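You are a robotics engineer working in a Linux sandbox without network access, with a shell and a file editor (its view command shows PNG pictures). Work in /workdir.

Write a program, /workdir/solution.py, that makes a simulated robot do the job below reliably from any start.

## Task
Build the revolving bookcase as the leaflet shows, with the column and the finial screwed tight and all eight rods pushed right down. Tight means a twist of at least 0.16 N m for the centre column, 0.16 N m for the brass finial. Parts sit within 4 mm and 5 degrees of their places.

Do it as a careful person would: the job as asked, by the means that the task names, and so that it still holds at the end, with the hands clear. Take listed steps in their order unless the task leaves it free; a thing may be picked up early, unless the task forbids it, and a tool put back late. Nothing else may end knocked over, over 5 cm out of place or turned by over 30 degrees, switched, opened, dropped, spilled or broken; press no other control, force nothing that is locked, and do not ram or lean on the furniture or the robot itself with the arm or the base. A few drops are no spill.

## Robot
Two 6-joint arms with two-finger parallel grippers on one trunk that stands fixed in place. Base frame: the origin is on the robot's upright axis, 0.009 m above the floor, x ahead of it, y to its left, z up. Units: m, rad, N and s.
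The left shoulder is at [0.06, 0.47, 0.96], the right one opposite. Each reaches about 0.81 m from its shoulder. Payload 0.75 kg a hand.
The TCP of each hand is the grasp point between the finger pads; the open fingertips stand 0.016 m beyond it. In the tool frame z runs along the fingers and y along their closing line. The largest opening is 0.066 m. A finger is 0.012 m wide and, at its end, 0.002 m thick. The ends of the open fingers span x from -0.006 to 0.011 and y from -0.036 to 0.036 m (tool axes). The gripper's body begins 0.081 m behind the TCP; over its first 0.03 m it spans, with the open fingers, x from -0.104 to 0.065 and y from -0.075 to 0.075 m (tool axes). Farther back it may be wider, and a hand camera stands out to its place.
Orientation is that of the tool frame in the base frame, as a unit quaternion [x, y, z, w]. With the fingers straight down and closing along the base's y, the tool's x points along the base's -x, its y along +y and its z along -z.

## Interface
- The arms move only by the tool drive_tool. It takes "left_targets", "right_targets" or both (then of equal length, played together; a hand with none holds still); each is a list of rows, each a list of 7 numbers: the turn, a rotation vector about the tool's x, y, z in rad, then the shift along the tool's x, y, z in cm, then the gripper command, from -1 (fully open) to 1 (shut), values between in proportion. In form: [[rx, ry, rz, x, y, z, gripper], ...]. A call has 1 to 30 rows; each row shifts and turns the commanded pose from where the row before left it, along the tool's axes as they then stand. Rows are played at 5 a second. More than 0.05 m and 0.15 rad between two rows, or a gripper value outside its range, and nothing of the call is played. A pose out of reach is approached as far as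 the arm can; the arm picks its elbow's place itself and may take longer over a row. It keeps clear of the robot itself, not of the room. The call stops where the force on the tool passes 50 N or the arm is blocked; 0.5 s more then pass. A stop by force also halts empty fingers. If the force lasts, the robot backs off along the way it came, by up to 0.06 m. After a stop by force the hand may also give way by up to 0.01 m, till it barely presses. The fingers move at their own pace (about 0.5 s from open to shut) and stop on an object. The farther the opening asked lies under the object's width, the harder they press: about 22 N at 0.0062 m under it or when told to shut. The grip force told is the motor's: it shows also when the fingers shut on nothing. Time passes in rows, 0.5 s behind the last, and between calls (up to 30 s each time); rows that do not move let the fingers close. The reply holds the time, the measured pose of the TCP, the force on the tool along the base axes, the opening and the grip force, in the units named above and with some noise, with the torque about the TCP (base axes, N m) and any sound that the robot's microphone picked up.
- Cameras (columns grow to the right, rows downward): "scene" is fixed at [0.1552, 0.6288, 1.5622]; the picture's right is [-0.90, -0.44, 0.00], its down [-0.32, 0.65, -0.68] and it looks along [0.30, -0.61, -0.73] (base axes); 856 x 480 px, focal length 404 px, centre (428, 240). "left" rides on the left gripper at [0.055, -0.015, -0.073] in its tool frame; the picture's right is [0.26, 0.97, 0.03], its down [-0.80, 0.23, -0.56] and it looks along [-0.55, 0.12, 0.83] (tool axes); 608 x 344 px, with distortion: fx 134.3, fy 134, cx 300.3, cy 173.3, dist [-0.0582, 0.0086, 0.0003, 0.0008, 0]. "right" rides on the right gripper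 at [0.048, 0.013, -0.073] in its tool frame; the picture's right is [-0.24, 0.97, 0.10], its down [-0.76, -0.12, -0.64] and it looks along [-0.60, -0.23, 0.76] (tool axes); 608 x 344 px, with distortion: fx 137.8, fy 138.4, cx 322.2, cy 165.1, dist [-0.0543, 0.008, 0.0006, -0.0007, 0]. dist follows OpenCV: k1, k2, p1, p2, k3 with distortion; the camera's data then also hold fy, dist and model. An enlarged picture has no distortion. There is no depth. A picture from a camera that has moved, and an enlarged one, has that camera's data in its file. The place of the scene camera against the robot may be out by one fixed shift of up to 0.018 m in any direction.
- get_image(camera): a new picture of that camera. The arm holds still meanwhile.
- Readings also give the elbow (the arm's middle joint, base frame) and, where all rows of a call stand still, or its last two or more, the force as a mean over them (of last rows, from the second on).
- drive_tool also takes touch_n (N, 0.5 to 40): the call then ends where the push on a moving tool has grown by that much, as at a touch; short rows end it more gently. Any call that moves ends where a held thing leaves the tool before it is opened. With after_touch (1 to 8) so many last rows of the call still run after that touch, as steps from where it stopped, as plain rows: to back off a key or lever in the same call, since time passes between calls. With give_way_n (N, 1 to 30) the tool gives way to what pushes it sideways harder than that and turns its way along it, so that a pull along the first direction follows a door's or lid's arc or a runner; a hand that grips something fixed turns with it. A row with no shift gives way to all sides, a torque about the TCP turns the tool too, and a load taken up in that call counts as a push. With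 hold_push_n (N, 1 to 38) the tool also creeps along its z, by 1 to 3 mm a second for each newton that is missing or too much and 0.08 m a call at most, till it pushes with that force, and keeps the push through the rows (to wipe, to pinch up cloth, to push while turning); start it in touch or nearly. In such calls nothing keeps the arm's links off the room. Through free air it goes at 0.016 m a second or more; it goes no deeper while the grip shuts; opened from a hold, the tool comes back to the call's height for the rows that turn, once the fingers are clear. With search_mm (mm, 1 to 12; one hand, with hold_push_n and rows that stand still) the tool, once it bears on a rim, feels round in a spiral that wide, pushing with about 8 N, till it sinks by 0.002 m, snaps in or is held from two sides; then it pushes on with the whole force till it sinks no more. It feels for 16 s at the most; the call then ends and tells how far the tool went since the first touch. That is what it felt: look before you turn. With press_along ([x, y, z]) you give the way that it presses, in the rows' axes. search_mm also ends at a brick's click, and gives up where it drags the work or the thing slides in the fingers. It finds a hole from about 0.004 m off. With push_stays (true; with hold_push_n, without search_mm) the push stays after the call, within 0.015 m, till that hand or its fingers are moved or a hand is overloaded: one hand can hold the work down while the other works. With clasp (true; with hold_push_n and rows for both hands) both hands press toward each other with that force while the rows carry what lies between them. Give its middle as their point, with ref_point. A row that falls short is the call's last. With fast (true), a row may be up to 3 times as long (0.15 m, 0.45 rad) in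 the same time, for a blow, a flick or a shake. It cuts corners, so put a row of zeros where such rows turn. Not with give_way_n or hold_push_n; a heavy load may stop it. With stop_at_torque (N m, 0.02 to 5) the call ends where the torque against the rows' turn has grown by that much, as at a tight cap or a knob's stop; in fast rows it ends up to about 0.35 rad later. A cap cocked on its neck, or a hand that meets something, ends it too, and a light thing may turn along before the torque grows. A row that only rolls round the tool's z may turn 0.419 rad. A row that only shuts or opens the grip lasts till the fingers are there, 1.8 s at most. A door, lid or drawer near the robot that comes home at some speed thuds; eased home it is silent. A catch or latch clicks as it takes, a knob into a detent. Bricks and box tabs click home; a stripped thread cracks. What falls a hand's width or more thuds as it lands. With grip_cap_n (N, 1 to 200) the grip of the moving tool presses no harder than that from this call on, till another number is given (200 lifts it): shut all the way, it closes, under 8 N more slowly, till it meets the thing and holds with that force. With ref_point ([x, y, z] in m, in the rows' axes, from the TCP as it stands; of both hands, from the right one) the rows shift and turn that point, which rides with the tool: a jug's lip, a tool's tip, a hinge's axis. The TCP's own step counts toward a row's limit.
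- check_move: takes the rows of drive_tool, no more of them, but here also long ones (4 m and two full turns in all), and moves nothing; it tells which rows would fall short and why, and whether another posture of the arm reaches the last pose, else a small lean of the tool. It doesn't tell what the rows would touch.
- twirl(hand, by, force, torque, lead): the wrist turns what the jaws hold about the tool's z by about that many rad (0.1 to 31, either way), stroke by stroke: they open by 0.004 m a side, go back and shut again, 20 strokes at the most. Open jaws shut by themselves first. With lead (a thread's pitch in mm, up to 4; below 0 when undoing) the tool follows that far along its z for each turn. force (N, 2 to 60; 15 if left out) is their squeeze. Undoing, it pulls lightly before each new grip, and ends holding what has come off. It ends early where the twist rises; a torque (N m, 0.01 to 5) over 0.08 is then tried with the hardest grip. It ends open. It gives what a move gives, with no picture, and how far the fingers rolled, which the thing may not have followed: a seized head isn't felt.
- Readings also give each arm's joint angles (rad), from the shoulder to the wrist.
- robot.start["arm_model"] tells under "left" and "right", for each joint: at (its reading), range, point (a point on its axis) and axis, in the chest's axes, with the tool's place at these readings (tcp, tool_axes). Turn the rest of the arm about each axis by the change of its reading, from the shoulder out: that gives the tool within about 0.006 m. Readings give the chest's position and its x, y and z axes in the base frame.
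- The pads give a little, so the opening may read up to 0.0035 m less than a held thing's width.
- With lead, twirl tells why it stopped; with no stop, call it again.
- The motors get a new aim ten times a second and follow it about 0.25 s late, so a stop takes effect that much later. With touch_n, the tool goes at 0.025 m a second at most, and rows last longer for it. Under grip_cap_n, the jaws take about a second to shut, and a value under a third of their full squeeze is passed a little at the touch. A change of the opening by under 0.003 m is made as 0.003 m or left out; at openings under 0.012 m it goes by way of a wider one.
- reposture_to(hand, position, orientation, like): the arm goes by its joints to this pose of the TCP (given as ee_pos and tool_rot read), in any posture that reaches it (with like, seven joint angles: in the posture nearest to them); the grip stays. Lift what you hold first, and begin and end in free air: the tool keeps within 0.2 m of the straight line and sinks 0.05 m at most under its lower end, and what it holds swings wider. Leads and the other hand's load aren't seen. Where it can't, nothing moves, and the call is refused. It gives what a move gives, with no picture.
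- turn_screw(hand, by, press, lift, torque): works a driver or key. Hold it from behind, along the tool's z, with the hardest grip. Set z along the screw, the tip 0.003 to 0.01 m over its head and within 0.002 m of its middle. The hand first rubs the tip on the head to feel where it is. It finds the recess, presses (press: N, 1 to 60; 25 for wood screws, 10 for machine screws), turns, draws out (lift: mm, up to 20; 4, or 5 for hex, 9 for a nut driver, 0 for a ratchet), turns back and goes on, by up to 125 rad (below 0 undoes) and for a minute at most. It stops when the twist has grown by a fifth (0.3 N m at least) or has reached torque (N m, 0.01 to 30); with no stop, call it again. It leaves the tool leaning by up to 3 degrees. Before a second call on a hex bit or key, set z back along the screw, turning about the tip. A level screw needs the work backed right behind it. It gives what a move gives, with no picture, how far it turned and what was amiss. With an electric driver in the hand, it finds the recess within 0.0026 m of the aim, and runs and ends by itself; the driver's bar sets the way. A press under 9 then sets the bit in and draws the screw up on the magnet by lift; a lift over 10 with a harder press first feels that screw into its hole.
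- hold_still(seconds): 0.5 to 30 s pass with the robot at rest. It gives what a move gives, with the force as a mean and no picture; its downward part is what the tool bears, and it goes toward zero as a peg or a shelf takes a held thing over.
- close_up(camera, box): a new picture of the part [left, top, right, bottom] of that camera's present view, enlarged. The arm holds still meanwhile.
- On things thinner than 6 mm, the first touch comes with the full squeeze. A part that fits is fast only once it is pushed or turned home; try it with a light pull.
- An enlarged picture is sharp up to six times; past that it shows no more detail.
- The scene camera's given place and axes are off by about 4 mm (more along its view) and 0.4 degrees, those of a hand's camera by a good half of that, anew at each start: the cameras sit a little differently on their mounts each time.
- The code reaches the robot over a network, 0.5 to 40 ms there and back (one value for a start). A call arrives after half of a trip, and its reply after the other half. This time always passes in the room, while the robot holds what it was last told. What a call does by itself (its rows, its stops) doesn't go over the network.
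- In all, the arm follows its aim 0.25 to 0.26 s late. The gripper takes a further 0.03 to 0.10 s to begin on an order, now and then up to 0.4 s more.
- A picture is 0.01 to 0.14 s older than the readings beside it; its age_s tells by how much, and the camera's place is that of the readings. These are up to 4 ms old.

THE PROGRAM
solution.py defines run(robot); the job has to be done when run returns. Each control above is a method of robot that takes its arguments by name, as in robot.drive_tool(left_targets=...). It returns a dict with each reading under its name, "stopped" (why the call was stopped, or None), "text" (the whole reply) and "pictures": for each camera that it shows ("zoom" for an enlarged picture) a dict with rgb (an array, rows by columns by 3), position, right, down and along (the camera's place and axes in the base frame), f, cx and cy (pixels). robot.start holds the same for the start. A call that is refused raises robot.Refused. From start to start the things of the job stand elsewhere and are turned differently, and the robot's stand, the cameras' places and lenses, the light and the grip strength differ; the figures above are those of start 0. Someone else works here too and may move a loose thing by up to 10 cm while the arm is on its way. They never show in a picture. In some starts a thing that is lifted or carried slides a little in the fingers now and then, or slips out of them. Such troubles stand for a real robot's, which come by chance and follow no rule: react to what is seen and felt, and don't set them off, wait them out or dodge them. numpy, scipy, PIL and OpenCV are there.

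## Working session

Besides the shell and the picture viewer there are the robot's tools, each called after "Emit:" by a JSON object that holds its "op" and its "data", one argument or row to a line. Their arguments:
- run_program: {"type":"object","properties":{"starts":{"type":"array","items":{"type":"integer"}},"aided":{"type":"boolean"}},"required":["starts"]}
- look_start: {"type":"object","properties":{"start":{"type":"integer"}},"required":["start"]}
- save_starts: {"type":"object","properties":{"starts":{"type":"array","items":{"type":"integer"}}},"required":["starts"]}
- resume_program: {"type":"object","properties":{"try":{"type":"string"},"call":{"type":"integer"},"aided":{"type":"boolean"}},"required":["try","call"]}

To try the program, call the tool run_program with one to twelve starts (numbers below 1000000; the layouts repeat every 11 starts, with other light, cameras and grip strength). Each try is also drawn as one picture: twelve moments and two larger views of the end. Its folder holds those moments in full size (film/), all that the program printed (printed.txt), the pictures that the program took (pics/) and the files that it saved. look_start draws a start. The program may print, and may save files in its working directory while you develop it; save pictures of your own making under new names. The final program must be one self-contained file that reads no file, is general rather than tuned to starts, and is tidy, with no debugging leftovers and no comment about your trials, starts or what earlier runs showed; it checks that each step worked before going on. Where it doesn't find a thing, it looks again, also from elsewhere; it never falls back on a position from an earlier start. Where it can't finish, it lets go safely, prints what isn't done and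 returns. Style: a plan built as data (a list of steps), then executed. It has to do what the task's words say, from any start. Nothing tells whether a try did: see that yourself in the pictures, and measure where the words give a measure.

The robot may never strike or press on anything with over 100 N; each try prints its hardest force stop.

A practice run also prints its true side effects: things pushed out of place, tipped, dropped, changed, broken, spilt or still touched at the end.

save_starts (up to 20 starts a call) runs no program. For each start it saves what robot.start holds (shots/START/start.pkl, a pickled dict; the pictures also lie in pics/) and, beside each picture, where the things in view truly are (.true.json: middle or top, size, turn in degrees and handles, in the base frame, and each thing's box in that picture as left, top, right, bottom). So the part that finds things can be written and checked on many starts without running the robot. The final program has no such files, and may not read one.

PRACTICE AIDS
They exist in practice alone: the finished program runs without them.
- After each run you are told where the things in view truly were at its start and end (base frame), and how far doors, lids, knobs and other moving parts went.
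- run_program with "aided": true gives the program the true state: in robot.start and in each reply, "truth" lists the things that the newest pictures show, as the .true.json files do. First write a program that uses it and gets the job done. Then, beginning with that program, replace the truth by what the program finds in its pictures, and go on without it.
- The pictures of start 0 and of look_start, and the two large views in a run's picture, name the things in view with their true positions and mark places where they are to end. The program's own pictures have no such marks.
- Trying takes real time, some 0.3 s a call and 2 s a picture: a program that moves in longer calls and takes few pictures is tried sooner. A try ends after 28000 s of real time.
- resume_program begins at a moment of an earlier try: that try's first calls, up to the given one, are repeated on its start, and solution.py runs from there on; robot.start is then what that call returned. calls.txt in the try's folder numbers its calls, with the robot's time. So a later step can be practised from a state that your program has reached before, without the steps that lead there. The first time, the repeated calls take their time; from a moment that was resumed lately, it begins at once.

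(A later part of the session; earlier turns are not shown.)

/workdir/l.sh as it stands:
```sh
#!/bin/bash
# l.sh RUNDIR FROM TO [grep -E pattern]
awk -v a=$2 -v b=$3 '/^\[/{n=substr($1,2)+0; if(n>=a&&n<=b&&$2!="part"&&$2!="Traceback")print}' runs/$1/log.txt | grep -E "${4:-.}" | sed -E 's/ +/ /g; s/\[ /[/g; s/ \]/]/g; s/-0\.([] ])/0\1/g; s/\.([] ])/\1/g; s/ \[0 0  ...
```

```bash
cd /workdir && ./l.sh 040_start401 1103 1176 . | cut -c1-150; ./l.sh 040_start401 1378 1440 . | cut -c1-150
```

```text
[1103] obs right partition hidden (.00 n0 s.0)
[1103] shortfall -2.4
[1103] release at [.3 .8 -2] tilt .8
[1107] trim 4 off [.9 0 -.5]
[1109] jaws left 31.7 moved F [1.6 -.7 .3]
[1110] glide left [369.6 143 958.6] miss [1.5 .2 .2] [.1 -.1 .2] F [-.1 -.4 -2.1] w 31.7 
[1112] obs scene shelf .73 (.73 n497 s.4) (.72 n497 s.3) [.2 -.3 0] [0 0 .2]
[1112] obs right shelf .97 (.97 n158 s.6) [-.2 -.1 0]
[1112] STEP 12 partitions upright t 1619 cpu 63
[1113] obs left partition .96 (.96 n129 s.4) [0 .1 -.7] [-.1 -.3 -.1]
[1113] gauged partition [25.7 -44.6 7.2] tilt .3
[1114] obs right partition .93 (.93 n119 s1.1) [.2 0 -1.5] [-.2 .1 -.1]
[1114] gauged partition [-25.8 44.6 6.1] tilt .1
[1115] obs left partition .79 (.79 n46 s1.1) [-.3 .4 -1.4] [-.2 .2 0]
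[1116] obs scene partition .56 (.56 n201 s1.0) (.56 n201 s.7) [.2 0 -.2] [.2 -.2 0]
[1116] gauged partition [44.9 25.4 6] tilt .1
[1117] obs left partition .91 (.91 n64 s.6) [-.3 .1 -.4] [0 -.1 .4]
[1117] gauged partition [-44.3 -25.6 7.6] tilt .2
[1117] STEP 13 top board on the pin t 1619 cpu 63
[1117] take top [390.2 -403.2 742.4] right .77 dir [0 64 -77] [0 -6.1 28.3]
[1118] travel left [455.5 334.6 976.1] miss [.4 1.7 -.1] q [6 35 88 -69 106 103] cpu .0
[1119] travel right [390.9 -409.2 820.7] miss [.2 -.4 1.7] q [-9 22 121 40 59 -139] cpu .0
[1120] obs right top .88 (.88 n219 s4.0) [.1 .1 .1]
[1121] glide right [391 -409.1 805.8] miss [.8 -.7 .2] [-.1 -.1 .1] F [1.1 -.3 1] w 66.0 
[1122] obs right top .89 (.89 n193 s2.7) [0 0 .1]
[1123] glide right [391 -409.1 774.9] miss [1.2 -.1 1.2] [-.3 -.5 .2] F [-2.5 .4 1.6] w 66.0 
[1124] obs right top .83 (.70 n147 s2.2) (.83 n154 s1.9) [.1 -3.2 .3] [0 0 2.6]
[1128] trim 4 off [.4 .5 1.4]
[1129] jaws right 36.4 moved [.3 0 0] F [-.5 .2 10.1]
[1130] glide right [391.7 -411.9 822.5] miss [2.4 .7 4.7] [-.1 -.9 -.2] F [-.8 .5 -4.8] w 36.4 
[1131] obs right top .81 (.65 n150 s.7) (.81 n146 s1.2) [0 -1.4 .1] [.4 -.2 -2.9]
[1132] obs scene top .90 (.90 n178 s3.5) [-.1 2.3 0] [-.1 0 -.1]
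[1133] obs left top .74 (.74 n83 s1.2) (.84 n86 s.6) [0 .1 -.1] [-.1 0 0]
[1135] travel right [335 26.8 1033] miss [-4.9 .8 17.1] q [63 19 82 -7 41 -1] cpu .1
[1136] obs right column hidden (.00 n0 s.0)
[1137] obs scene column hidden (.00 n0 s.0)
[1138] obs left column .93 (.61 n45 s1.2) (.93 n48 s1.6) [1.5 6.6 -1.2]
[1139] obs right top .59 (.59 n134 s.8) (.58 n145 s.5) [0 -.1 -.2] [-.1 -.1 .1]
[1140] obs scene top 1.00 (1.00 n416 s2.2) [.1 .4 .3] [-.1 .2 -.2]
[1141] obs left top .88 (.88 n235 s2.6) [0 .3 -.4] [.1 -.1 .1]
[1142] glide right [336.8 32.9 1024] miss [.1 -1.1 4.4] [.3 0 -.2] F [-.2 -.4 -2.8] w 36.4 
[1143] glide right [336.8 32.9 1016] miss [-.8 1.4 1.9] [.3 -.2 .3] F [.7 2.7 -1.7] w 36.4 
[1144] obs right column hidden (.00 n0 s.0)
[1145] obs scene column hidden (.00 n0 s.0)
[1146] obs left column .88 (.88 n30 s.5) [.1 .4 -.1]
[1147] obs right top .58 (.58 n139 s.4) (.58 n147 s.7) [-.1 0 .1]
[1148] obs scene top .99 (.99 n396 s1.7) [.1 .2 .2] [-.1 .2 -.2]
[1149] obs left top .89 (.89 n236 s2.3) [0 .2 -.2] [.1 0 0]
[1153] trim 4 off [-.1 .2 5.2]
[1154] sink False {'swinging': True} miss [-1.5 -3.3 -2.1] push -4 [6] F [-2.5 -5.1 5.8]
[1156] obs right top .53 (.53 n135 s.5) (.57 n148 s.6)
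[1157] obs scene top .99 (.99 n386 s1.2) [-.1 0 .2] [-.3 .3 -.1]
[1158] obs left top .85 (.85 n235 s2.3) [.1 .3 -.3] [.2 -.1 0]
[1158] shortfall 38.1
[1159] glide right [336.8 32.7 1015.5] miss [-1 -2.5 6.2] [.4 0 -.2] F [3 5 2] w 36.4 
[1160] glide right [336.8 32.7 1015.5] miss [-.1 -1.3 6.2] [.3 -.2 .1] F [2.4 5.4 .2] w 36.4 
[1161] glide right [336.8 32.7 1015.5] miss [.2 1.1 6.2] [.7 -.5 .2] F [2.3 4.5 -1.1] w 36.4 
[1162] glide right [336.8 32.7 1015.5] miss [-.3 .3 5.4] [.5 -.1 -.1] F [.8 1.6 -3.8] w 36.4 
[1163] obs right column hidden (.00 n0 s.0)
[1164] obs scene column hidden (.00 n0 s.0)
[1165] obs left column .95 (.95 n30 s.3) [0 .2 0]
[1166] obs right top .52 (.52 n132 s.6) (.59 n145 s.6)
[1167] obs scene top 1.00 (1.00 n392 s1.1) [0 0 .1] [-.3 .2 0]
[1168] obs left top .96 (.96 n231 s1.7) [.1 .3 -.3] [.2 -.1 0]
[1169] trim 1 off [.1 0 4.3]
[1172] sink False {'swinging': True} miss [-.4 -1.3 -2.4] push -4 [-2, 0, 3] F [-1 -3.1 2.3]
[1174] obs right top .54 (.54 n132 s.9) (.59 n146 s.6)
[1175] obs scene top 1.00 (1.00 n384 s1.1) [0 .1 .2] [-.1 .1 0]
[1176] obs left top .95 (.95 n233 s1.5) [.1 .2 -.1] [.1 -.1 0]
[1176] shortfall 38.1
[1378] obs left top .89 (.89 n235 s1.5) [.1 .2 -.1] [.2 -.1 0]
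[1378] shortfall 38.2
[1378] SETBACK the top does not go down lower <- seat <- stack <- stack_board <- act
[1380] obs scene shelf .69 (.69 n460 s1.9) (.70 n460 s1.9) [-1.4 -5.5 0] [0 0 .1]
[1380] obs right shelf hidden (.00 n0 s.0)
[1382] glide right [338.3 36.7 1024.1] miss [1.3 .8 1.3] [-.1 -.3 0] F [0 -.1 -4.9] w 36.4 
[1384] obs scene shelf .71 (.71 n467 s.7) (.71 n465 s.8) [0 -.1 0]
[1384] obs left shelf .57 (.57 n176 s1.0) (.57 n172 s1.2) [-.2 .1 0]
[1384] STEP 13 top board on the pin t 1925 cpu 70
[1385] travel right [334.2 25.7 1031.8] miss [-1.1 -1.7 -3.9] q [62 16 83 -4 38 -3] cpu .0
[1386] obs right column hidden (.00 n0 s.0)
[1387] obs scene column hidden (.00 n0 s.0)
[1388] obs left column .92 (.92 n36 s.1)
[1389] obs right top .50 (.50 n127 s1.1) (.58 n140 s.9)
[1390] obs scene top .99 (.99 n381 s1.2) [-.1 -.2 0] [-.2 .1 0]
[1391] obs left top .98 (.98 n242 s1.4) [.2 .1 0] [.1 -.1 0]
[1392] glide right [334.2 25.7 1023.8] miss [0 .9 .3] [0 .1 .3] F [.7 1.2 -1.6] w 36.4 
[1393] glide right [334.2 25.7 1015.8] miss [.4 1.3 -2.5] [-.3 .3 -.1] F [0 .1 -1.6] w 36.4 
[1394] obs right column hidden (.00 n0 s.0)
[1395] obs scene column hidden (.00 n0 s.0)
[1396] obs left column .92 (.92 n36 s.0)
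[1397] obs right top .50 (.50 n128 s1.0) (.57 n141 s.8)
[1398] obs scene top .99 (.99 n385 s1.0) [-.1 -.2 0] [-.1 .1 0]
[1399] obs left top .96 (.96 n229 s1.4) [.2 .2 -.1] [.1 -.1 0]
[1406] trim 7 off [-.6 -.3 8.3]
[1408] sink True {'swinging': True} miss [-2 .1 1.4] push -3 [-2, -3] F [-1.2 -2.1 -2.8]
[1410] sink False {} miss [-2 -3.7 -29.9] push -3 [-1, 13] F [-3.8 -5.7 12.2]
[1412] obs right top .19 (.19 n124 s1.8) (.41 n133 s1.2)
[1413] obs scene top 1.00 (.74 n390 s4.3) (1.00 n388 s1.1) [-1.3 -2.4 .8] [-3.2 1.8 .1]
[1414] obs left top .82 (.82 n218 s1.5) [.4 .7 -.8] [.2 -.2 0]
[1414] shortfall 28.0
[1415] glide right [334.2 25.8 1004.6] miss [-.4 -1.1 4.5] [.4 -.1 .2] F [2.4 4.9 -2.1] w 36.4 
[1416] glide right [334.2 25.8 1004.6] miss [.2 .5 1] [.1 .1 .2] F [2.1 4.2 -3.2] w 36.4 
[1417] obs right column hidden (.00 n0 s.0)
[1418] obs scene column hidden (.00 n0 s.0)
[1419] obs left column .92 (.92 n30 s.1)
[1420] obs right top .38 (.38 n129 s1.0) (.45 n133 s1.0)
[1421] obs scene top .99 (.99 n404 s.8) [.1 -.1 -.1] [-.1 0 0]
[1422] obs left top .88 (.88 n227 s1.3) [.1 .3 -.1] [.1 0 0]
[1422] trim 0 off [-.1 -.3 5]
[1424] sink True {'swinging': True} miss [-.7 .6 2.3] push -4 [-2, -2] F [-.9 -1.2 -2.1]
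[1428] sink False {} miss [-1.4 -1.2 -2.7] push -2 [-1, -1, 1, 9] F [-4.4 -7.7 8.6]
[1430] obs right top .36 (.36 n124 s1.4) (.36 n126 s.5)
[1431] obs scene top 1.00 (1.00 n420 s1.3) [-.2 -.3 -.1] [-.6 .2 0]
[1432] obs left top .63 (.49 n115 s.7) (.63 n116 s.7) [.4 1.3 -1.2] [.5 .2 -.2]
[1432] shortfall -.5
[1432] release at [1.3 2 -.4] tilt .6
[1436] trim 4 off [.7 .5 0]
[1438] jaws right 64.2 moved [.6 -.4 0] F [.8 .9 -.1]
[1439] glide right [316.8 -9 1009.2] miss [-.7 1.4 -6.4] [-.6 .3 .2] F [1.9 3.4 .1] w 64.2 
```

```bash
cd /workdir && ./l.sh 040_start401 909 1004 . | grep -v hidden | cut -c1-140; ./l.sh 040_start401 1081 1104 . | grep -v hidden | cut -c1-140
```

```text
[909] obs left rack .72 (.10 n79 s.1) (.72 n101 s2.4) [22.3 -5.4 -.1] [0 0 8.2]
[909] STEP 11 partition 4 in its groove t 1422 cpu 57
[909] take partition [634.3 53 747.7] left 4.7 dir [-74 -26 -62] [28.9 3.4 139.8]
[911] travel left [635.6 82.1 937.5] miss [-.8 .9 -6.4] q [-23 60 28 -49 62 80] cpu .0
[912] obs left partition .90 (.07 n137 s1.9) (.90 n137 s3.7) [8.9 7.7 -.5] [0 -.1 .4]
[913] glide left [644.2 89.9 922] miss [.7 -1.1 1.5] [.2 -.3 .1] F [-5.6 2.4 .2] w 31.7 
[914] obs left partition .91 (.91 n136 s1.6) [.3 .3 0]
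[915] glide left [644.4 90.1 891] miss [.2 .5 1.8] [-.4 -.2 0] F [1.4 -.4 1.1] w 31.7 
[916] obs left partition .95 (.95 n95 s4.7) [-.7 .1 .1] [0 .1 .1]
[917] trim 1 off [-.9 -.1 -.2]
[918] jaws left 7.0 moved [.2 0 1.1] F [-6.7 2.2 1.2]
[919] glide left [638.5 116.7 938] miss [4.9 -2 9.6] [-.3 -1.2 .2] F [8.1 -3.3 -1.1] w 6.8 
[920] glide left [638.5 116.7 938] miss [-3.7 .6 -2.5] [.1 .4 -.2] F [-.1 .1 -2.6] w 6.8 
[921] obs left partition .94 (.94 n81 s2.2) [4 2.2 .7] [.3 -1.2 4.5]
[922] obs scene partition .98 (.98 n287 s5.1) (.98 n286 s3.2) [-.9 2.4 -4.2] [.2 .3 .1]
[923] obs right partition .99 (.99 n112 s5.5) (.99 n112 s1.7) [.1 1.6 4.4] [-.3 -.3 .5]
[925] travel left [336.7 134.5 956.4] miss [2.1 -.8 -2.3] q [-30 13 106 -58 65 115] cpu .1
[926] obs left shelf .65 (.65 n101 s1.0) (.65 n101 s.9) [.2 -.1 0]
[927] obs scene shelf .72 (.72 n554 s.9) (.72 n554 s.3) [0 0 .1]
[928] obs right shelf .97 (.97 n169 s.9) [-.1 0 0]
[929] obs left partition .89 (.89 n92 s1.0) [0 -.7 .2] [-.2 -.1 -.3]
[930] obs scene partition .98 (.98 n147 s4.4) [-.8 -1.1 -.4] [.4 -.2 -.3]
[931] obs right partition .97 (.97 n26 s1.3) [-.3 -.6 .2] [-.1 0 -.1]
[932] glide left [337.9 137 948.1] miss [-2.6 .3 -.1] [0 .4 -.2] F [0 -.3 .7] w 6.8 
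[933] glide left [347.8 107.5 940.1] miss [-1.9 -1.7 .1] [-.4 .3 -.2] F [-2.5 2 -.3] w 6.8 
[934] glide left [347.8 107.5 940.1] miss [1.3 -1.5 1.6] [-.4 -.3 .2] F [-1.2 .8 -.2] w 6.8 
[935] obs left shelf .51 (.51 n72 s.7) (.51 n72 s.6)
[936] obs scene shelf .72 (.72 n554 s.8) (.72 n554 s.5)
[937] obs right shelf .98 (.98 n169 s.7)
[938] obs left partition .95 (.95 n94 s1.0) [.2 -.3 .1] [-.1 -.1 0]
[939] obs scene partition .97 (.97 n108 s2.0) [-.2 -.1 -.2] [.2 0 -.1]
[943] trim 3 off [1.8 -1.4 7.3]
[948] sink False {'swinging': True} miss [-.9 3.8 -8.9] push -1 [0, 0, 0, 2, 6] F [-3.3 5.2 6.2]
[950] obs left partition .90 (.90 n95 s1.7) [-.4 .4 .1] [.2 .2 -.3]
[951] obs scene partition .94 (.94 n97 s1.9) [-.2 -.3 -.2] [.1 0 -.1]
[952] shortfall 6.9
[953] glide left [348 108.6 938.4] miss [-.1 .6 -.9] [.3 -.1 -.1] F [3.4 -2.6 -1.6] w 6.8 
[954] obs left shelf .36 (.36 n73 s1.8) (.55 n77 s.9)
[955] obs scene shelf .72 (.73 n545 s5.7) (.72 n538 s.6) [.1 -.1 0] [0 .1 -1.1]
[956] obs right shelf .97 (.97 n165 s.8) [-.1 0 .1]
[957] obs left partition .94 (.94 n95 s.5) [0 0 .1] [0 0 -.1]
[958] obs scene partition .95 (.95 n107 s1.9) [-.2 -.2 -.2] [.1 0 -.1]
[961] trim 2 off [2.3 -1.1 6.3]
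[966] sink False {'swinging': True} miss [-1.9 1.5 -7.7] push -0 [0, 0, 2, 3, 7] F [-2.7 4.2 7.4]
[968] obs left partition .91 (.91 n95 s2.6) [-.7 .9 0] [.3 .3 -.4]
[969] obs scene partition .93 (.93 n101 s1.7) [-.2 -.3 -.1] [0 0 -.1]
[970] shortfall 5.6
[971] glide left [349.7 108.4 937.1] miss [-1.9 -.2 -.8] [.2 0 -.3] F [2.2 -1.5 -2.5] w 7.0 
[972] obs left shelf .62 (.62 n93 s1.7) (.62 n93 s1.3) [0 -.3 .1] [0 -.1 -.1]
[973] obs scene shelf .69 (.69 n554 s.9) (.69 n554 s.6)
[974] obs right shelf .97 (.97 n165 s.7)
[975] obs left partition .95 (.95 n96 s.9) [.5 .2 .1] [.1 -.2 .1]
[976] obs scene partition .96 (.96 n109 s1.2) [-.1 -.2 -.1]
[979] trim 2 off [2.1 -1 7]
[983] sink False {'swinging': True} miss [-1.1 -.7 -7.5] push -3 [-1, -1, 1, 4] F [-2.8 3.4 4.2]
[985] obs left partition .92 (.92 n78 s1.0) [.1 .1 0] [.1 0 .2]
[986] obs scene partition .94 (.94 n100 s1.2) [0 -.1 -.1]
[987] shortfall 5.5
[988] glide left [350.1 109.3 937.1] miss [-.3 -1.3 1.2] [-.3 .1 .1] F [1.8 -1.4 -2.6] w 6.8 
[989] obs left shelf .57 (.57 n83 s1.1) (.55 n82 s.6) [0 -.1 .1]
[990] obs scene shelf .70 (.70 n554 s.8) (.70 n554 s.5)
[991] obs right shelf .96 (.96 n166 s.6)
[992] obs left partition .93 (.93 n98 s1.4) [.3 -.5 .1] [-.2 -.1 .2]
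[993] obs scene partition .96 (.96 n109 s1.1) [0 -.1 -.1]
[995] trim 1 off [2.5 -1.6 7.7]
[998] sink False {'swinging': True} miss [-1.1 .1 -8.1] push -3 [-1, 0, 3] F [-2.1 3.3 2.9]
[1000] obs left partition .91 (.91 n88 s.6) [.1 .3 0] [.1 0 .1]
[1001] obs scene partition .95 (.95 n101 s.9) [-.1 -.2 0] [-.1 0 0]
[1002] shortfall 6.2
[1003] glide left [349 108.6 937.8] miss [-1.5 .4 -1.4] [.1 .2 .1] F [3.1 -2.2 -1.6] w 6.8 
[1004] obs left shelf .60 (.60 n79 s.9) (.57 n86 s1.1)
[1081] shortfall 6.2
[1082] glide left [351.2 109.2 938.1] miss [.3 -1 1.4] [-.1 -.3 -.2] F [3.1 -2 -1.4] w 6.8 
[1083] obs left shelf .59 (.59 n83 s2.1) (.59 n84 s.4) [0 -.1 0]
[1084] obs scene shelf .69 (.69 n551 s1.4) (.69 n551 s.6)
[1085] obs right shelf .96 (.96 n168 s1.1)
[1086] obs left partition .92 (.92 n95 s.6) [.1 -.2 -.1] [-.1 -.1 0]
[1087] obs scene partition .96 (.96 n109 s.6) [0 0 -.1]
[1093] trim 5 off [2.4 -1.4 6.6]
[1099] sink True {'swinging': True} miss [.5 -.8 .2] push -2 [-1, 0, -1, 0, 0, 1] F [-.7 1 1.1]
[1101] obs left partition .91 (.91 n77 s1.3) [.6 -.1 -.1] [-.1 -.2 .1]
[1102] obs scene partition .93 (.93 n92 s.5) [.1 .2 -.1] [.1 0 0]
[1103] shortfall -2.4
[1103] release at [.3 .8 -2] tilt .8
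```

```bash
cd /workdir && cat src/e_arm.py
```

```text
# ---------------------------------------------------------------- cameras and arms

PLAY = np.array([2.7, 19, 6, 2, 4, 3.5]) * 1e-3
STIFFNESS = np.array([200.0, 300, 230, 80, 100, 20])
STRAIN = np.array([2.8, 8.5, 6.0])
JOINT_STOPS = JOINT_RANGE[0] - [0.1, 0.1, 0.14, 0.1, 0.1, 0.06], JOINT_RANGE[1] + 0.04
SHOULDER, ROLL = np.eye(6)[[1, 5]]
WIDEST = 66 * MM
TREMOR = spread(0.2, 0.05)
FINGER_BALLS = MM * np.array([(3, 2, 11, 5.5), (2, 6, 0, 8), (1, 10, -14, 12), (-8, 13, -31, 12), (8, 13, -31, 12),
                              (-15, 16, -50, 13), (16, 16, -50, 13), (0, 16, -66, 16)])
HAND_BALLS = MM * np.array([(0, y, -91, 22) for y in (-57, -28, 0, 28, 57)]
                           + [(-88, 0, -117, 32), (-40, 0, -112, 28), (0, 0, -125, 33), (0, 0, -165, 42), (0, 0, -200, 40)])


class Setback(Exception):
    """Something went wrong that another try may mend."""


def picture_frame(picture):
    return pose(picture["position"], squared_up([picture["right"], picture["down"], picture["along"]]))


class Camera(Node):
    def __init__(self, name, picture, offset, parent=None):
        super().__init__(offset, parent)
        self.name, self.gains = name, colour_cast(picture["rgb"])
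        self.f, self.centre = float(picture["f"]), np.array([picture["cx"], picture["cy"]], float)
        self.size, self.barrel = np.array(picture["rgb"].shape[1::-1]), picture.get("dist", (0, 0))[:2]

    def pixels(self, points):
        local = apply(inverse(self.frame), points)
        flat = local[:, :2] / np.maximum(local[:, 2:], np.linalg.norm(local[:, :2], axis=1, keepdims=True) / 3)
        square = (flat ** 2).sum(1, keepdims=True)
        return self.centre + self.f * flat * (1 + self.barrel[0] * square + self.barrel[1] * square ** 2)

    def box(self, points, margin):
        """The part of the picture that holds the points with a margin in metres, or None."""
        padded = (np.asarray(points)[:, None] + margin * np.r_[np.eye(3), -np.eye(3)]).reshape(-1, 3)
        pixels = self.pixels(padded).clip(np.maximum(self.centre - 1.3 * self.f, 0), np.minimum(self.centre + 1.3 * self.f, self.size))
        if np.ptp(pixels, axis=0).min() < 2:
            return None
        half = np.maximum(np.ptp(pixels, axis=0), self.size / 6) / 2
        middle = np.clip((pixels.min(0) + pixels.max(0)) / 2, half, self.size - half)
        return [int(round(v)) for v in (*(middle - half), *(middle + half))]


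class Arm:
    """Drives one arm. Its joints are soft and trail their aim, so every aim leads by the play and the sag."""

    def __init__(self, robot, name, belief):
        self.robot, self.name, self.belief = robot, name, belief
        self.side = 1 if name == "left" else -1
        self.shoulder = np.array([0.06, 0.47 * self.side, 0.96])
        self.nominal = Linkage(self.shoulder)
        self.linkage = belief.add(Linkage(self.shoulder), np.r_[0.015, 0.012, 0.012, 0.04, 0.035, 0.05, spread(5, [0.3, 0.3, 0])])
        self.tool = belief.add(Node(np.eye(4), self.linkage), TREMOR)
        picture = robot.start["pictures"][name]
        read = pose(robot.start[name + "_ee_pos"], Rotation.from_quat(robot.start[name + "_tool_rot"]).as_matrix())
        self.mount = inverse(read) @ picture_frame(picture)
        self.camera = belief.add(Camera(name, picture, self.mount, self.tool), spread(2.5, 0.3))
        self.gaze = self.mount[:3, :3] @ unit([0, -min(0.55, 95 / self.camera.f), 1])
        self.read(robot.start)
        self.aim, self.opening, self.load = self.joints, WIDEST, None

    @property
    def joints(self):
        return self.linkage.joints

    def read(self, reply):
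        axes = Rotation.from_quat(reply[self.name + "_tool_rot"]).as_matrix()
        self.read_pose(pose(reply[self.name + "_ee_pos"], axes))
        self.width = float(reply[self.name + "_gripper_width"])
        self.force = np.array(reply.get(self.name + "_mean force", reply[self.name + "_ft_force"]), float)
        self.torque = np.array(reply[self.name + "_wrist_torque"], float)
        self.tool.offset = np.eye(4)
        self.belief.reset(self.tool, TREMOR)

    def read_pose(self, frame):
        joints = self.nominal.solve(frame)
        if np.isfinite(joints).all():
            self.linkage.read(joints)

    def balls(self, joints, opening):
        """Middles and radii of spheres that cover the arm, fingers first, for rows of joints."""
        elbow, _, tool = self.linkage.chain(joints)
        one = FINGER_BALLS + [0, opening / 2, 0, 0]
        hand = np.vstack([one, one * [1, -1, 1, 1], HAND_BALLS, np.r_[self.mount[:3, 3] - 6 * MM * EZ, 15 * MM]])
        middles = np.einsum("nij,mj->nmi", tool[:, :3, :3], hand[:, :3]) + tool[:, None, :3, 3]
        wrist, share = tool[:, :3, 3] - HAND_LENGTH * tool[:, :3, 2], np.arange(6)[:, None] / 6
        links = [elbow[:, None] + share * (end - elbow)[:, None] for end in (wrist, self.shoulder)]
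        return np.concatenate([middles] + links, 1), np.r_[hand[:, 3], np.full(12, 0.042)]

    def bodies(self):
        """The arm as shapes that hide things from a camera; the hand comes first."""
        tool, elbow = self.tool.frame, self.linkage.chain(self.joints)[0]
        wrist = apply(tool, -HAND_LENGTH * EZ)
        return [Body("finger", tool @ pose(EY * self.width / 2)), Body("thumb", tool @ pose(-EY * self.width / 2)), Body("palm", tool),
                Body("link", pose(wrist, swing(EZ, unit(elbow - wrist)))), Body("link", pose(self.shoulder - 0.3 * EZ)),
                Body("link", pose(self.shoulder, swing(EZ, unit(elbow - self.shoulder))))]

    @property
    def levers(self):
        """How the tool shifts for each joint's turn."""
        return self.linkage.jacobian(self.joints, self.tool.place)[:3]

    @property
    def push(self):
        """The force with which the tool bears down, as the shoulder feels it."""
        return self.levers[:, 1] @ self.force / self.levers[2, 1]

    def follow(self, path, trust=0.6, stride=6 * MM):
        """Passes through rows of joints. Where they come to rest tells, as far as trusted, where the aim really lies."""
        if not np.isfinite(path).all() or norm(path[-1] - np.clip(path[-1], *JOINT_STOPS)) > 0.02:
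            raise Setback("a pose is out of reach")
        firm = np.maximum(1 - 3e-3 / PLAY, 0)
        lead = np.clip((self.aim - self.joints) / PLAY, -firm, firm)
        start, before, aims = self.joints, self.joints, []
        for joints in path:
            moving = np.abs(joints - before) > 0.5e-3
            lead, before = np.where(moving, np.sign(joints - before), lead), np.where(moving, joints, before)
            aims += [start + lead * PLAY] * (not aims) + [joints + lead * PLAY]
        self.send(aims + aims[-1:] * 2, stride)
        slack = np.where((self.joints - start) * lead > 1.5e-3, lead, np.clip((self.aim - self.joints) / PLAY, -1, 1))
        self.aim = self.aim + trust * (self.joints + slack * PLAY - self.aim)

    def send(self, aims, stride=6 * MM, sway=0.145):
        rows, frame = [], self.nominal.forward(self.aim)
        for aim in aims:
            self.aim = np.clip(aim, *JOINT_STOPS)
            step = gap(self.nominal.forward(self.aim), frame)
            count = 1 + int(max(norm(step[:3]) / stride, norm(step[3:]) / sway))
            for _ in range(count):
                shift, spin = (step / count).reshape(2, 3) @ frame[:3, :3]
                rows.append([float(v) for v in (*spin, *(100 * shift), np.clip(1 - 2 * self.opening / WIDEST, -1, 1))])
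                frame = nudged(frame, step / count)
        for first in range(0, len(rows), 30):
            try:
                reply = self.robot.drive_tool(**{self.name + "_targets": rows[first:first + 30]})
                self.read(reply)
            except self.robot.Refused as refusal:
                reply = {"stopped": str(refusal) or "the move was refused"}
            if reply["stopped"]:
                self.aim = self.joints
                raise Setback(reply["stopped"])

    def glide(self, goal, pace=5 * MM, free=True):
        """Moves the tool along a straight line."""
        start = self.tool.frame
        step = gap(goal, start)
        count = 1 + int(max(norm(step[:3]), 0.15 * norm(step[3:])) / pace)
        self.follow(self.linkage.solve(np.array([nudged(start, step * k / count) for k in range(1, count + 1)])), 0.6 * free)

    def miss(self, goal, point=None):
        """How far a point that rides with the tool is from where the goal would have it."""
        point = self.tool.place if point is None else point
        return apply(goal @ inverse(self.tool.frame), point) - point

    def yields(self):
        """Gives way, and tells so, if the joints bear more than friction and a carried part explain."""
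        torques = np.r_[self.force, self.torque] @ self.linkage.jacobian(self.joints, self.tool.place)
        strained = (np.abs(torques[:3]) > STRAIN).any()
        if strained:
            self.ease()
        return strained

    def settle(self, goal, tolerance=2 * MM, rider=None):
        """Glides to a pose in free air and corrects until the tool, or a node that rides on it, is there."""
        for attempt in range(6):
            self.glide(goal)
            if self.yields():
                raise Setback("the hand met something")
            if norm(self.miss(goal, rider and rider.place) * [1, 1, 0.5]) < tolerance * (1 + 0.15 * attempt):
                return
        if norm(self.miss(goal)) > 15 * MM:
            raise Setback("the arm does not get there")

    def trim(self, rider, target, drop=0.0, tolerance=0.35 * MM):
        """Leaves the wrist still and lines a rider up so that the shoulder alone drops it onto the target."""
        for attempt in range(14):
            levers = self.linkage.jacobian(self.joints, rider.place)[:3, :3]
            turns = np.linalg.solve(levers, target + drop * levers[:, 1] / levers[2, 1] - rider.place)
            errors = np.abs(turns) * np.linalg.norm(levers - np.outer(levers[:, 1], levers[2] / levers[2, 1]), axis=0)
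            wanted = errors > tolerance * (1 + 0.08 * attempt)
            rise = rider.place[2] + wanted[2] * turns[2] * levers[2, 2] - target[2] - drop
            wanted[1], turns[1] = abs(rise) > 1.5 * MM + 0.2 * drop, -rise / levers[2, 1]
            if not wanted.any() or self.yields():
                return
            self.follow([self.joints + np.r_[turns * wanted, 0, 0, 0]])

    def sink(self, goal, force=8.0, swinging=False):
        """Goes down to a pose in short stages, or by the shoulder alone to its height; tells whether nothing stopped it."""
        calm, height = self.push, self.tool.place[2]
        while self.tool.place[2] > goal[2, 3] + 0.5 * MM:
            give = self.levers[2, 1] ** 2 / STIFFNESS[1]
            if self.push > calm + force or self.tool.place[2] - height > 12 * MM + 1.5 * force * give:
                return False
            height -= np.clip(self.tool.place[2] - goal[2, 3], 3 * give, (5 if swinging else 8) * give)
            if swinging:
                self.follow([self.joints + SHOULDER * (height - self.tool.place[2]) / self.levers[2, 1]], 0, 2 * MM)
            else:
                self.glide(shifted(goal, (height - goal[2, 3]) * EZ), 3 * MM, free=False)
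        return True

    def press(self, force, roll=0.0):
        """Bears straight down, or pulls up, on something fixed, and then rolls the hand."""
        torques = -force * self.levers[2] * [0, 1, 1, 0, 0, 0]
        aim = self.joints + np.sign(torques) * PLAY + torques / STIFFNESS
        self.send([aim] + [aim + roll * ROLL] * 2, 3 * MM, 0.06)

    def ease(self):
        """Takes all strain off the joints."""
        self.send([self.joints] * 2)

    def jaws(self, opening):
        self.opening = opening
        self.send([self.aim] * 4)
```

```bash
cd /workdir && for d in runs/02[6-9]_* runs/03*_* runs/040_*; do grep -h "SETBACK" $d/log.txt 2>/dev/null | sed -E 's/^\[[0-9]+\] SETBACK //; s/row [0-9]+ \((left|right) hand\)//; s/; the commanded pose is now the measured one//' | cut -c1-130 | sort -u ; done | sort | uniq -c | sort -rn | head -70
```

```text
     20 test drop _f <- travel <- bring <- thread_rod <- insert_rod <- act
      7 test drop _f <- travel <- set_down <- make_room <- act
      5 the partition is not where it was confirm <- seize <- take <- fetch <- fetch_for <- slot_partition <- act
      3 the top is not where it was confirm <- seize <- take <- fetch <- fetch_for <- stack <- stack_board <- act
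      3 the rod is out of reach fetch <- fetch_for <- stow <- rod_test <- act
      3 the pictures do not show how the partition sits gauge <- straighten <- check_all <- act
      3 the fingers missed the rod pinch <- seize <- take <- fetch <- fetch_for <- stow <- insert_rod <- act
      3 test drop _f <- travel <- rod_test <- act
      3 test drop _f <- travel <- carry_test <- act
      3 stopped in : the held thing left the tool send <- follow <- travel <- bring <- stack <- stack_board <- act
      3 in recover the rod is nowhere to be seen seek <- trace <- recover <- _rec
      2 the rod is not as it was in the fingers sight <- lower <- insert_rod <- act
      2 the ring is not where it was confirm <- seize <- take <- fetch <- fetch_for <- stack <- act
      2 the partition is not as it was in the fingers sight <- take <- fetch <- fetch_for <- slot_partition <- act
      2 the hand met something settle <- plunge <- insert_rod <- act
      2 the foot does not come draw_foot <- act
      2 the finial is not where it was confirm <- seize <- take <- fetch <- make_room <- act
      2 the finial is not where it was confirm <- seize <- take <- fetch <- fetch_for <- screw <- act
      2 test drop _f <- travel <- bring <- seat <- stack <- stack_board <- act
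      2 test drop _f <- travel <- bring <- seat <- stack <- act
      2 stopped in : the held thing left the tool send <- press <- wind <- tighten <- screw <- act
      2 stopped in : the held thing left the tool send <- follow <- _f <- travel <- bring <- thread_rod <- insert_rod <- act
      2 in recover the finial is nowhere to be seen seek <- trace <- recover <- _rec
      1 the top is not as it was in the fingers sight <- set_down <- carry_test <- act
      1 the top does not go down lower <- seat <- stack <- stack_board <- act
      1 the rod is out of reach fetch <- fetch_for <- stow <- insert_rod <- act
      1 the rod is not as it was in the fingers sight <- shortfall <- plunge <- insert_rod <- act
      1 the rod is not as it was in the fingers sight <- shortfall <- lower <- seat <- stow <- insert_rod <- act
      1 the rod is not as it was in the fingers sight <- shortfall <- insert_rod <- act
      1 the rod is not as it was in the fingers sight <- plunge <- insert_rod <- act
      1 the rod is not as it was in the fingers sight <- lower <- thread_rod <- insert_rod <- act
      1 the rod does not go down lower <- seat <- stow <- insert_rod <- act
      1 the rod does not find its hole in the shelf plunge <- insert_rod <- act
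      1 the ring is not where it was confirm <- seize <- take <- fetch <- make_room <- act
      1 the ring is not as it was in the fingers sight <- take <- fetch <- make_room <- act
      1 the ring is not as it was in the fingers sight <- set_down <- make_room <- act
      1 the pictures do not show how the partition sits gauge <- straighten <- act
      1 the left hand's camera saw too little calibrate <- act
      1 the hand met something settle <- seize <- revolve <- present <- straighten <- act
      1 the hand met something settle <- lower <- seat <- stack <- stack_board <- act
      1 the finial is out of reach fetch <- make_room <- act
      1 the column is out of reach fetch <- make_room <- act
      1 the column is out of reach fetch <- carry_test <- act
      1 the column is not where it was confirm <- seize <- take <- fetch <- make_room <- act
      1 the column is not as it was in the fingers sight <- set_down <- make_room <- act
      1 stopped in : the held thing left the tool send <- follow <- travel <- bring <- slot_partition <- act
      1 stopped in : the held thing left the tool send <- follow <- travel <- bring <- seat <- stow <- _st <- insert_rod <- act
      1 stopped in : the held thing left the tool send <- follow <- travel <- bring <- insert_rod <- act
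      1 stopped in : the held thing left the tool send <- follow <- glide <- settle <- take <- fetch <- fetch_for <- thread_rod <- insert_
      1 stopped in : the held thing left the tool send <- follow <- _f <- travel <- bring <- seat <- stow <- insert_rod <- act
      1 stopped in : the held thing left the tool send <- follow <- _f <- glide <- settle <- take <- relay <- fetch <- make_room <- act
      1 stopped in : the held thing left the tool send <- follow <- _f <- glide <- settle <- take <- fetch <- make_room <- act
      1 stopped in : the held thing left the tool send <- follow <- _f <- glide <- settle <- take <- fetch <- fetch_for <- thread_rod <- i
      1 stopped in : the held thing left the tool send <- follow <- _f <- glide <- settle <- take <- fetch <- fetch_for <- stack <- stack_
      1 stopped in : the held thing left the tool send <- follow <- _f <- glide <- settle <- take <- fetch <- fetch_for <- screw <- act
      1 stopped in : the held thing left the tool send <- follow <- _f <- glide <- settle <- set_down <- put_back <- fetch <- carry_test <
      1 stopped in : the held thing left the tool send <- follow <- _f <- glide <- settle <- plunge <- insert_rod <- act
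      1 stopped in : the held thing left the tool send <- drag <- draw_foot <- act
      1 stopped in : the arm was blocked send <- follow <- _f <- travel <- set_down <- carry_test <- act
      1 stopped in : the arm was blocked send <- follow <- _f <- travel <- bring <- seat <- stack <- stack_board <- act
      1 stopped in : the arm was blocked send <- follow <- _f <- glide <- settle <- take <- fetch <- carry_test <- act
      1 stopped in : the arm was blocked send <- follow <- _f <- glide <- settle <- bring <- seat <- stack <- stack_board <- act
      1 nothing bears the column here set_down <- make_room <- act
      1 no free path travel <- bring <- seat <- stack <- stack_board <- act
      1 in recover the shelf is nowhere to be seen seek <- trace <- recover <- _rec
      1 in recover the rod is nowhere to be seen seek <- recover <- _rec
      1 a pose is out of reach follow <- glide <- settle <- lower <- thread_rod <- insert_rod <- act
      1 a pose is out of reach follow <- glide <- settle <- lower <- stack <- stack_board <- act
      1 a pose is out of reach follow <- _f <- glide <- settle <- lower <- seat <- stack <- stack_board <- act
      1 a pose is out of reach follow <- _f <- glide <- settle <- bring <- start_thread <- screw <- act
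```

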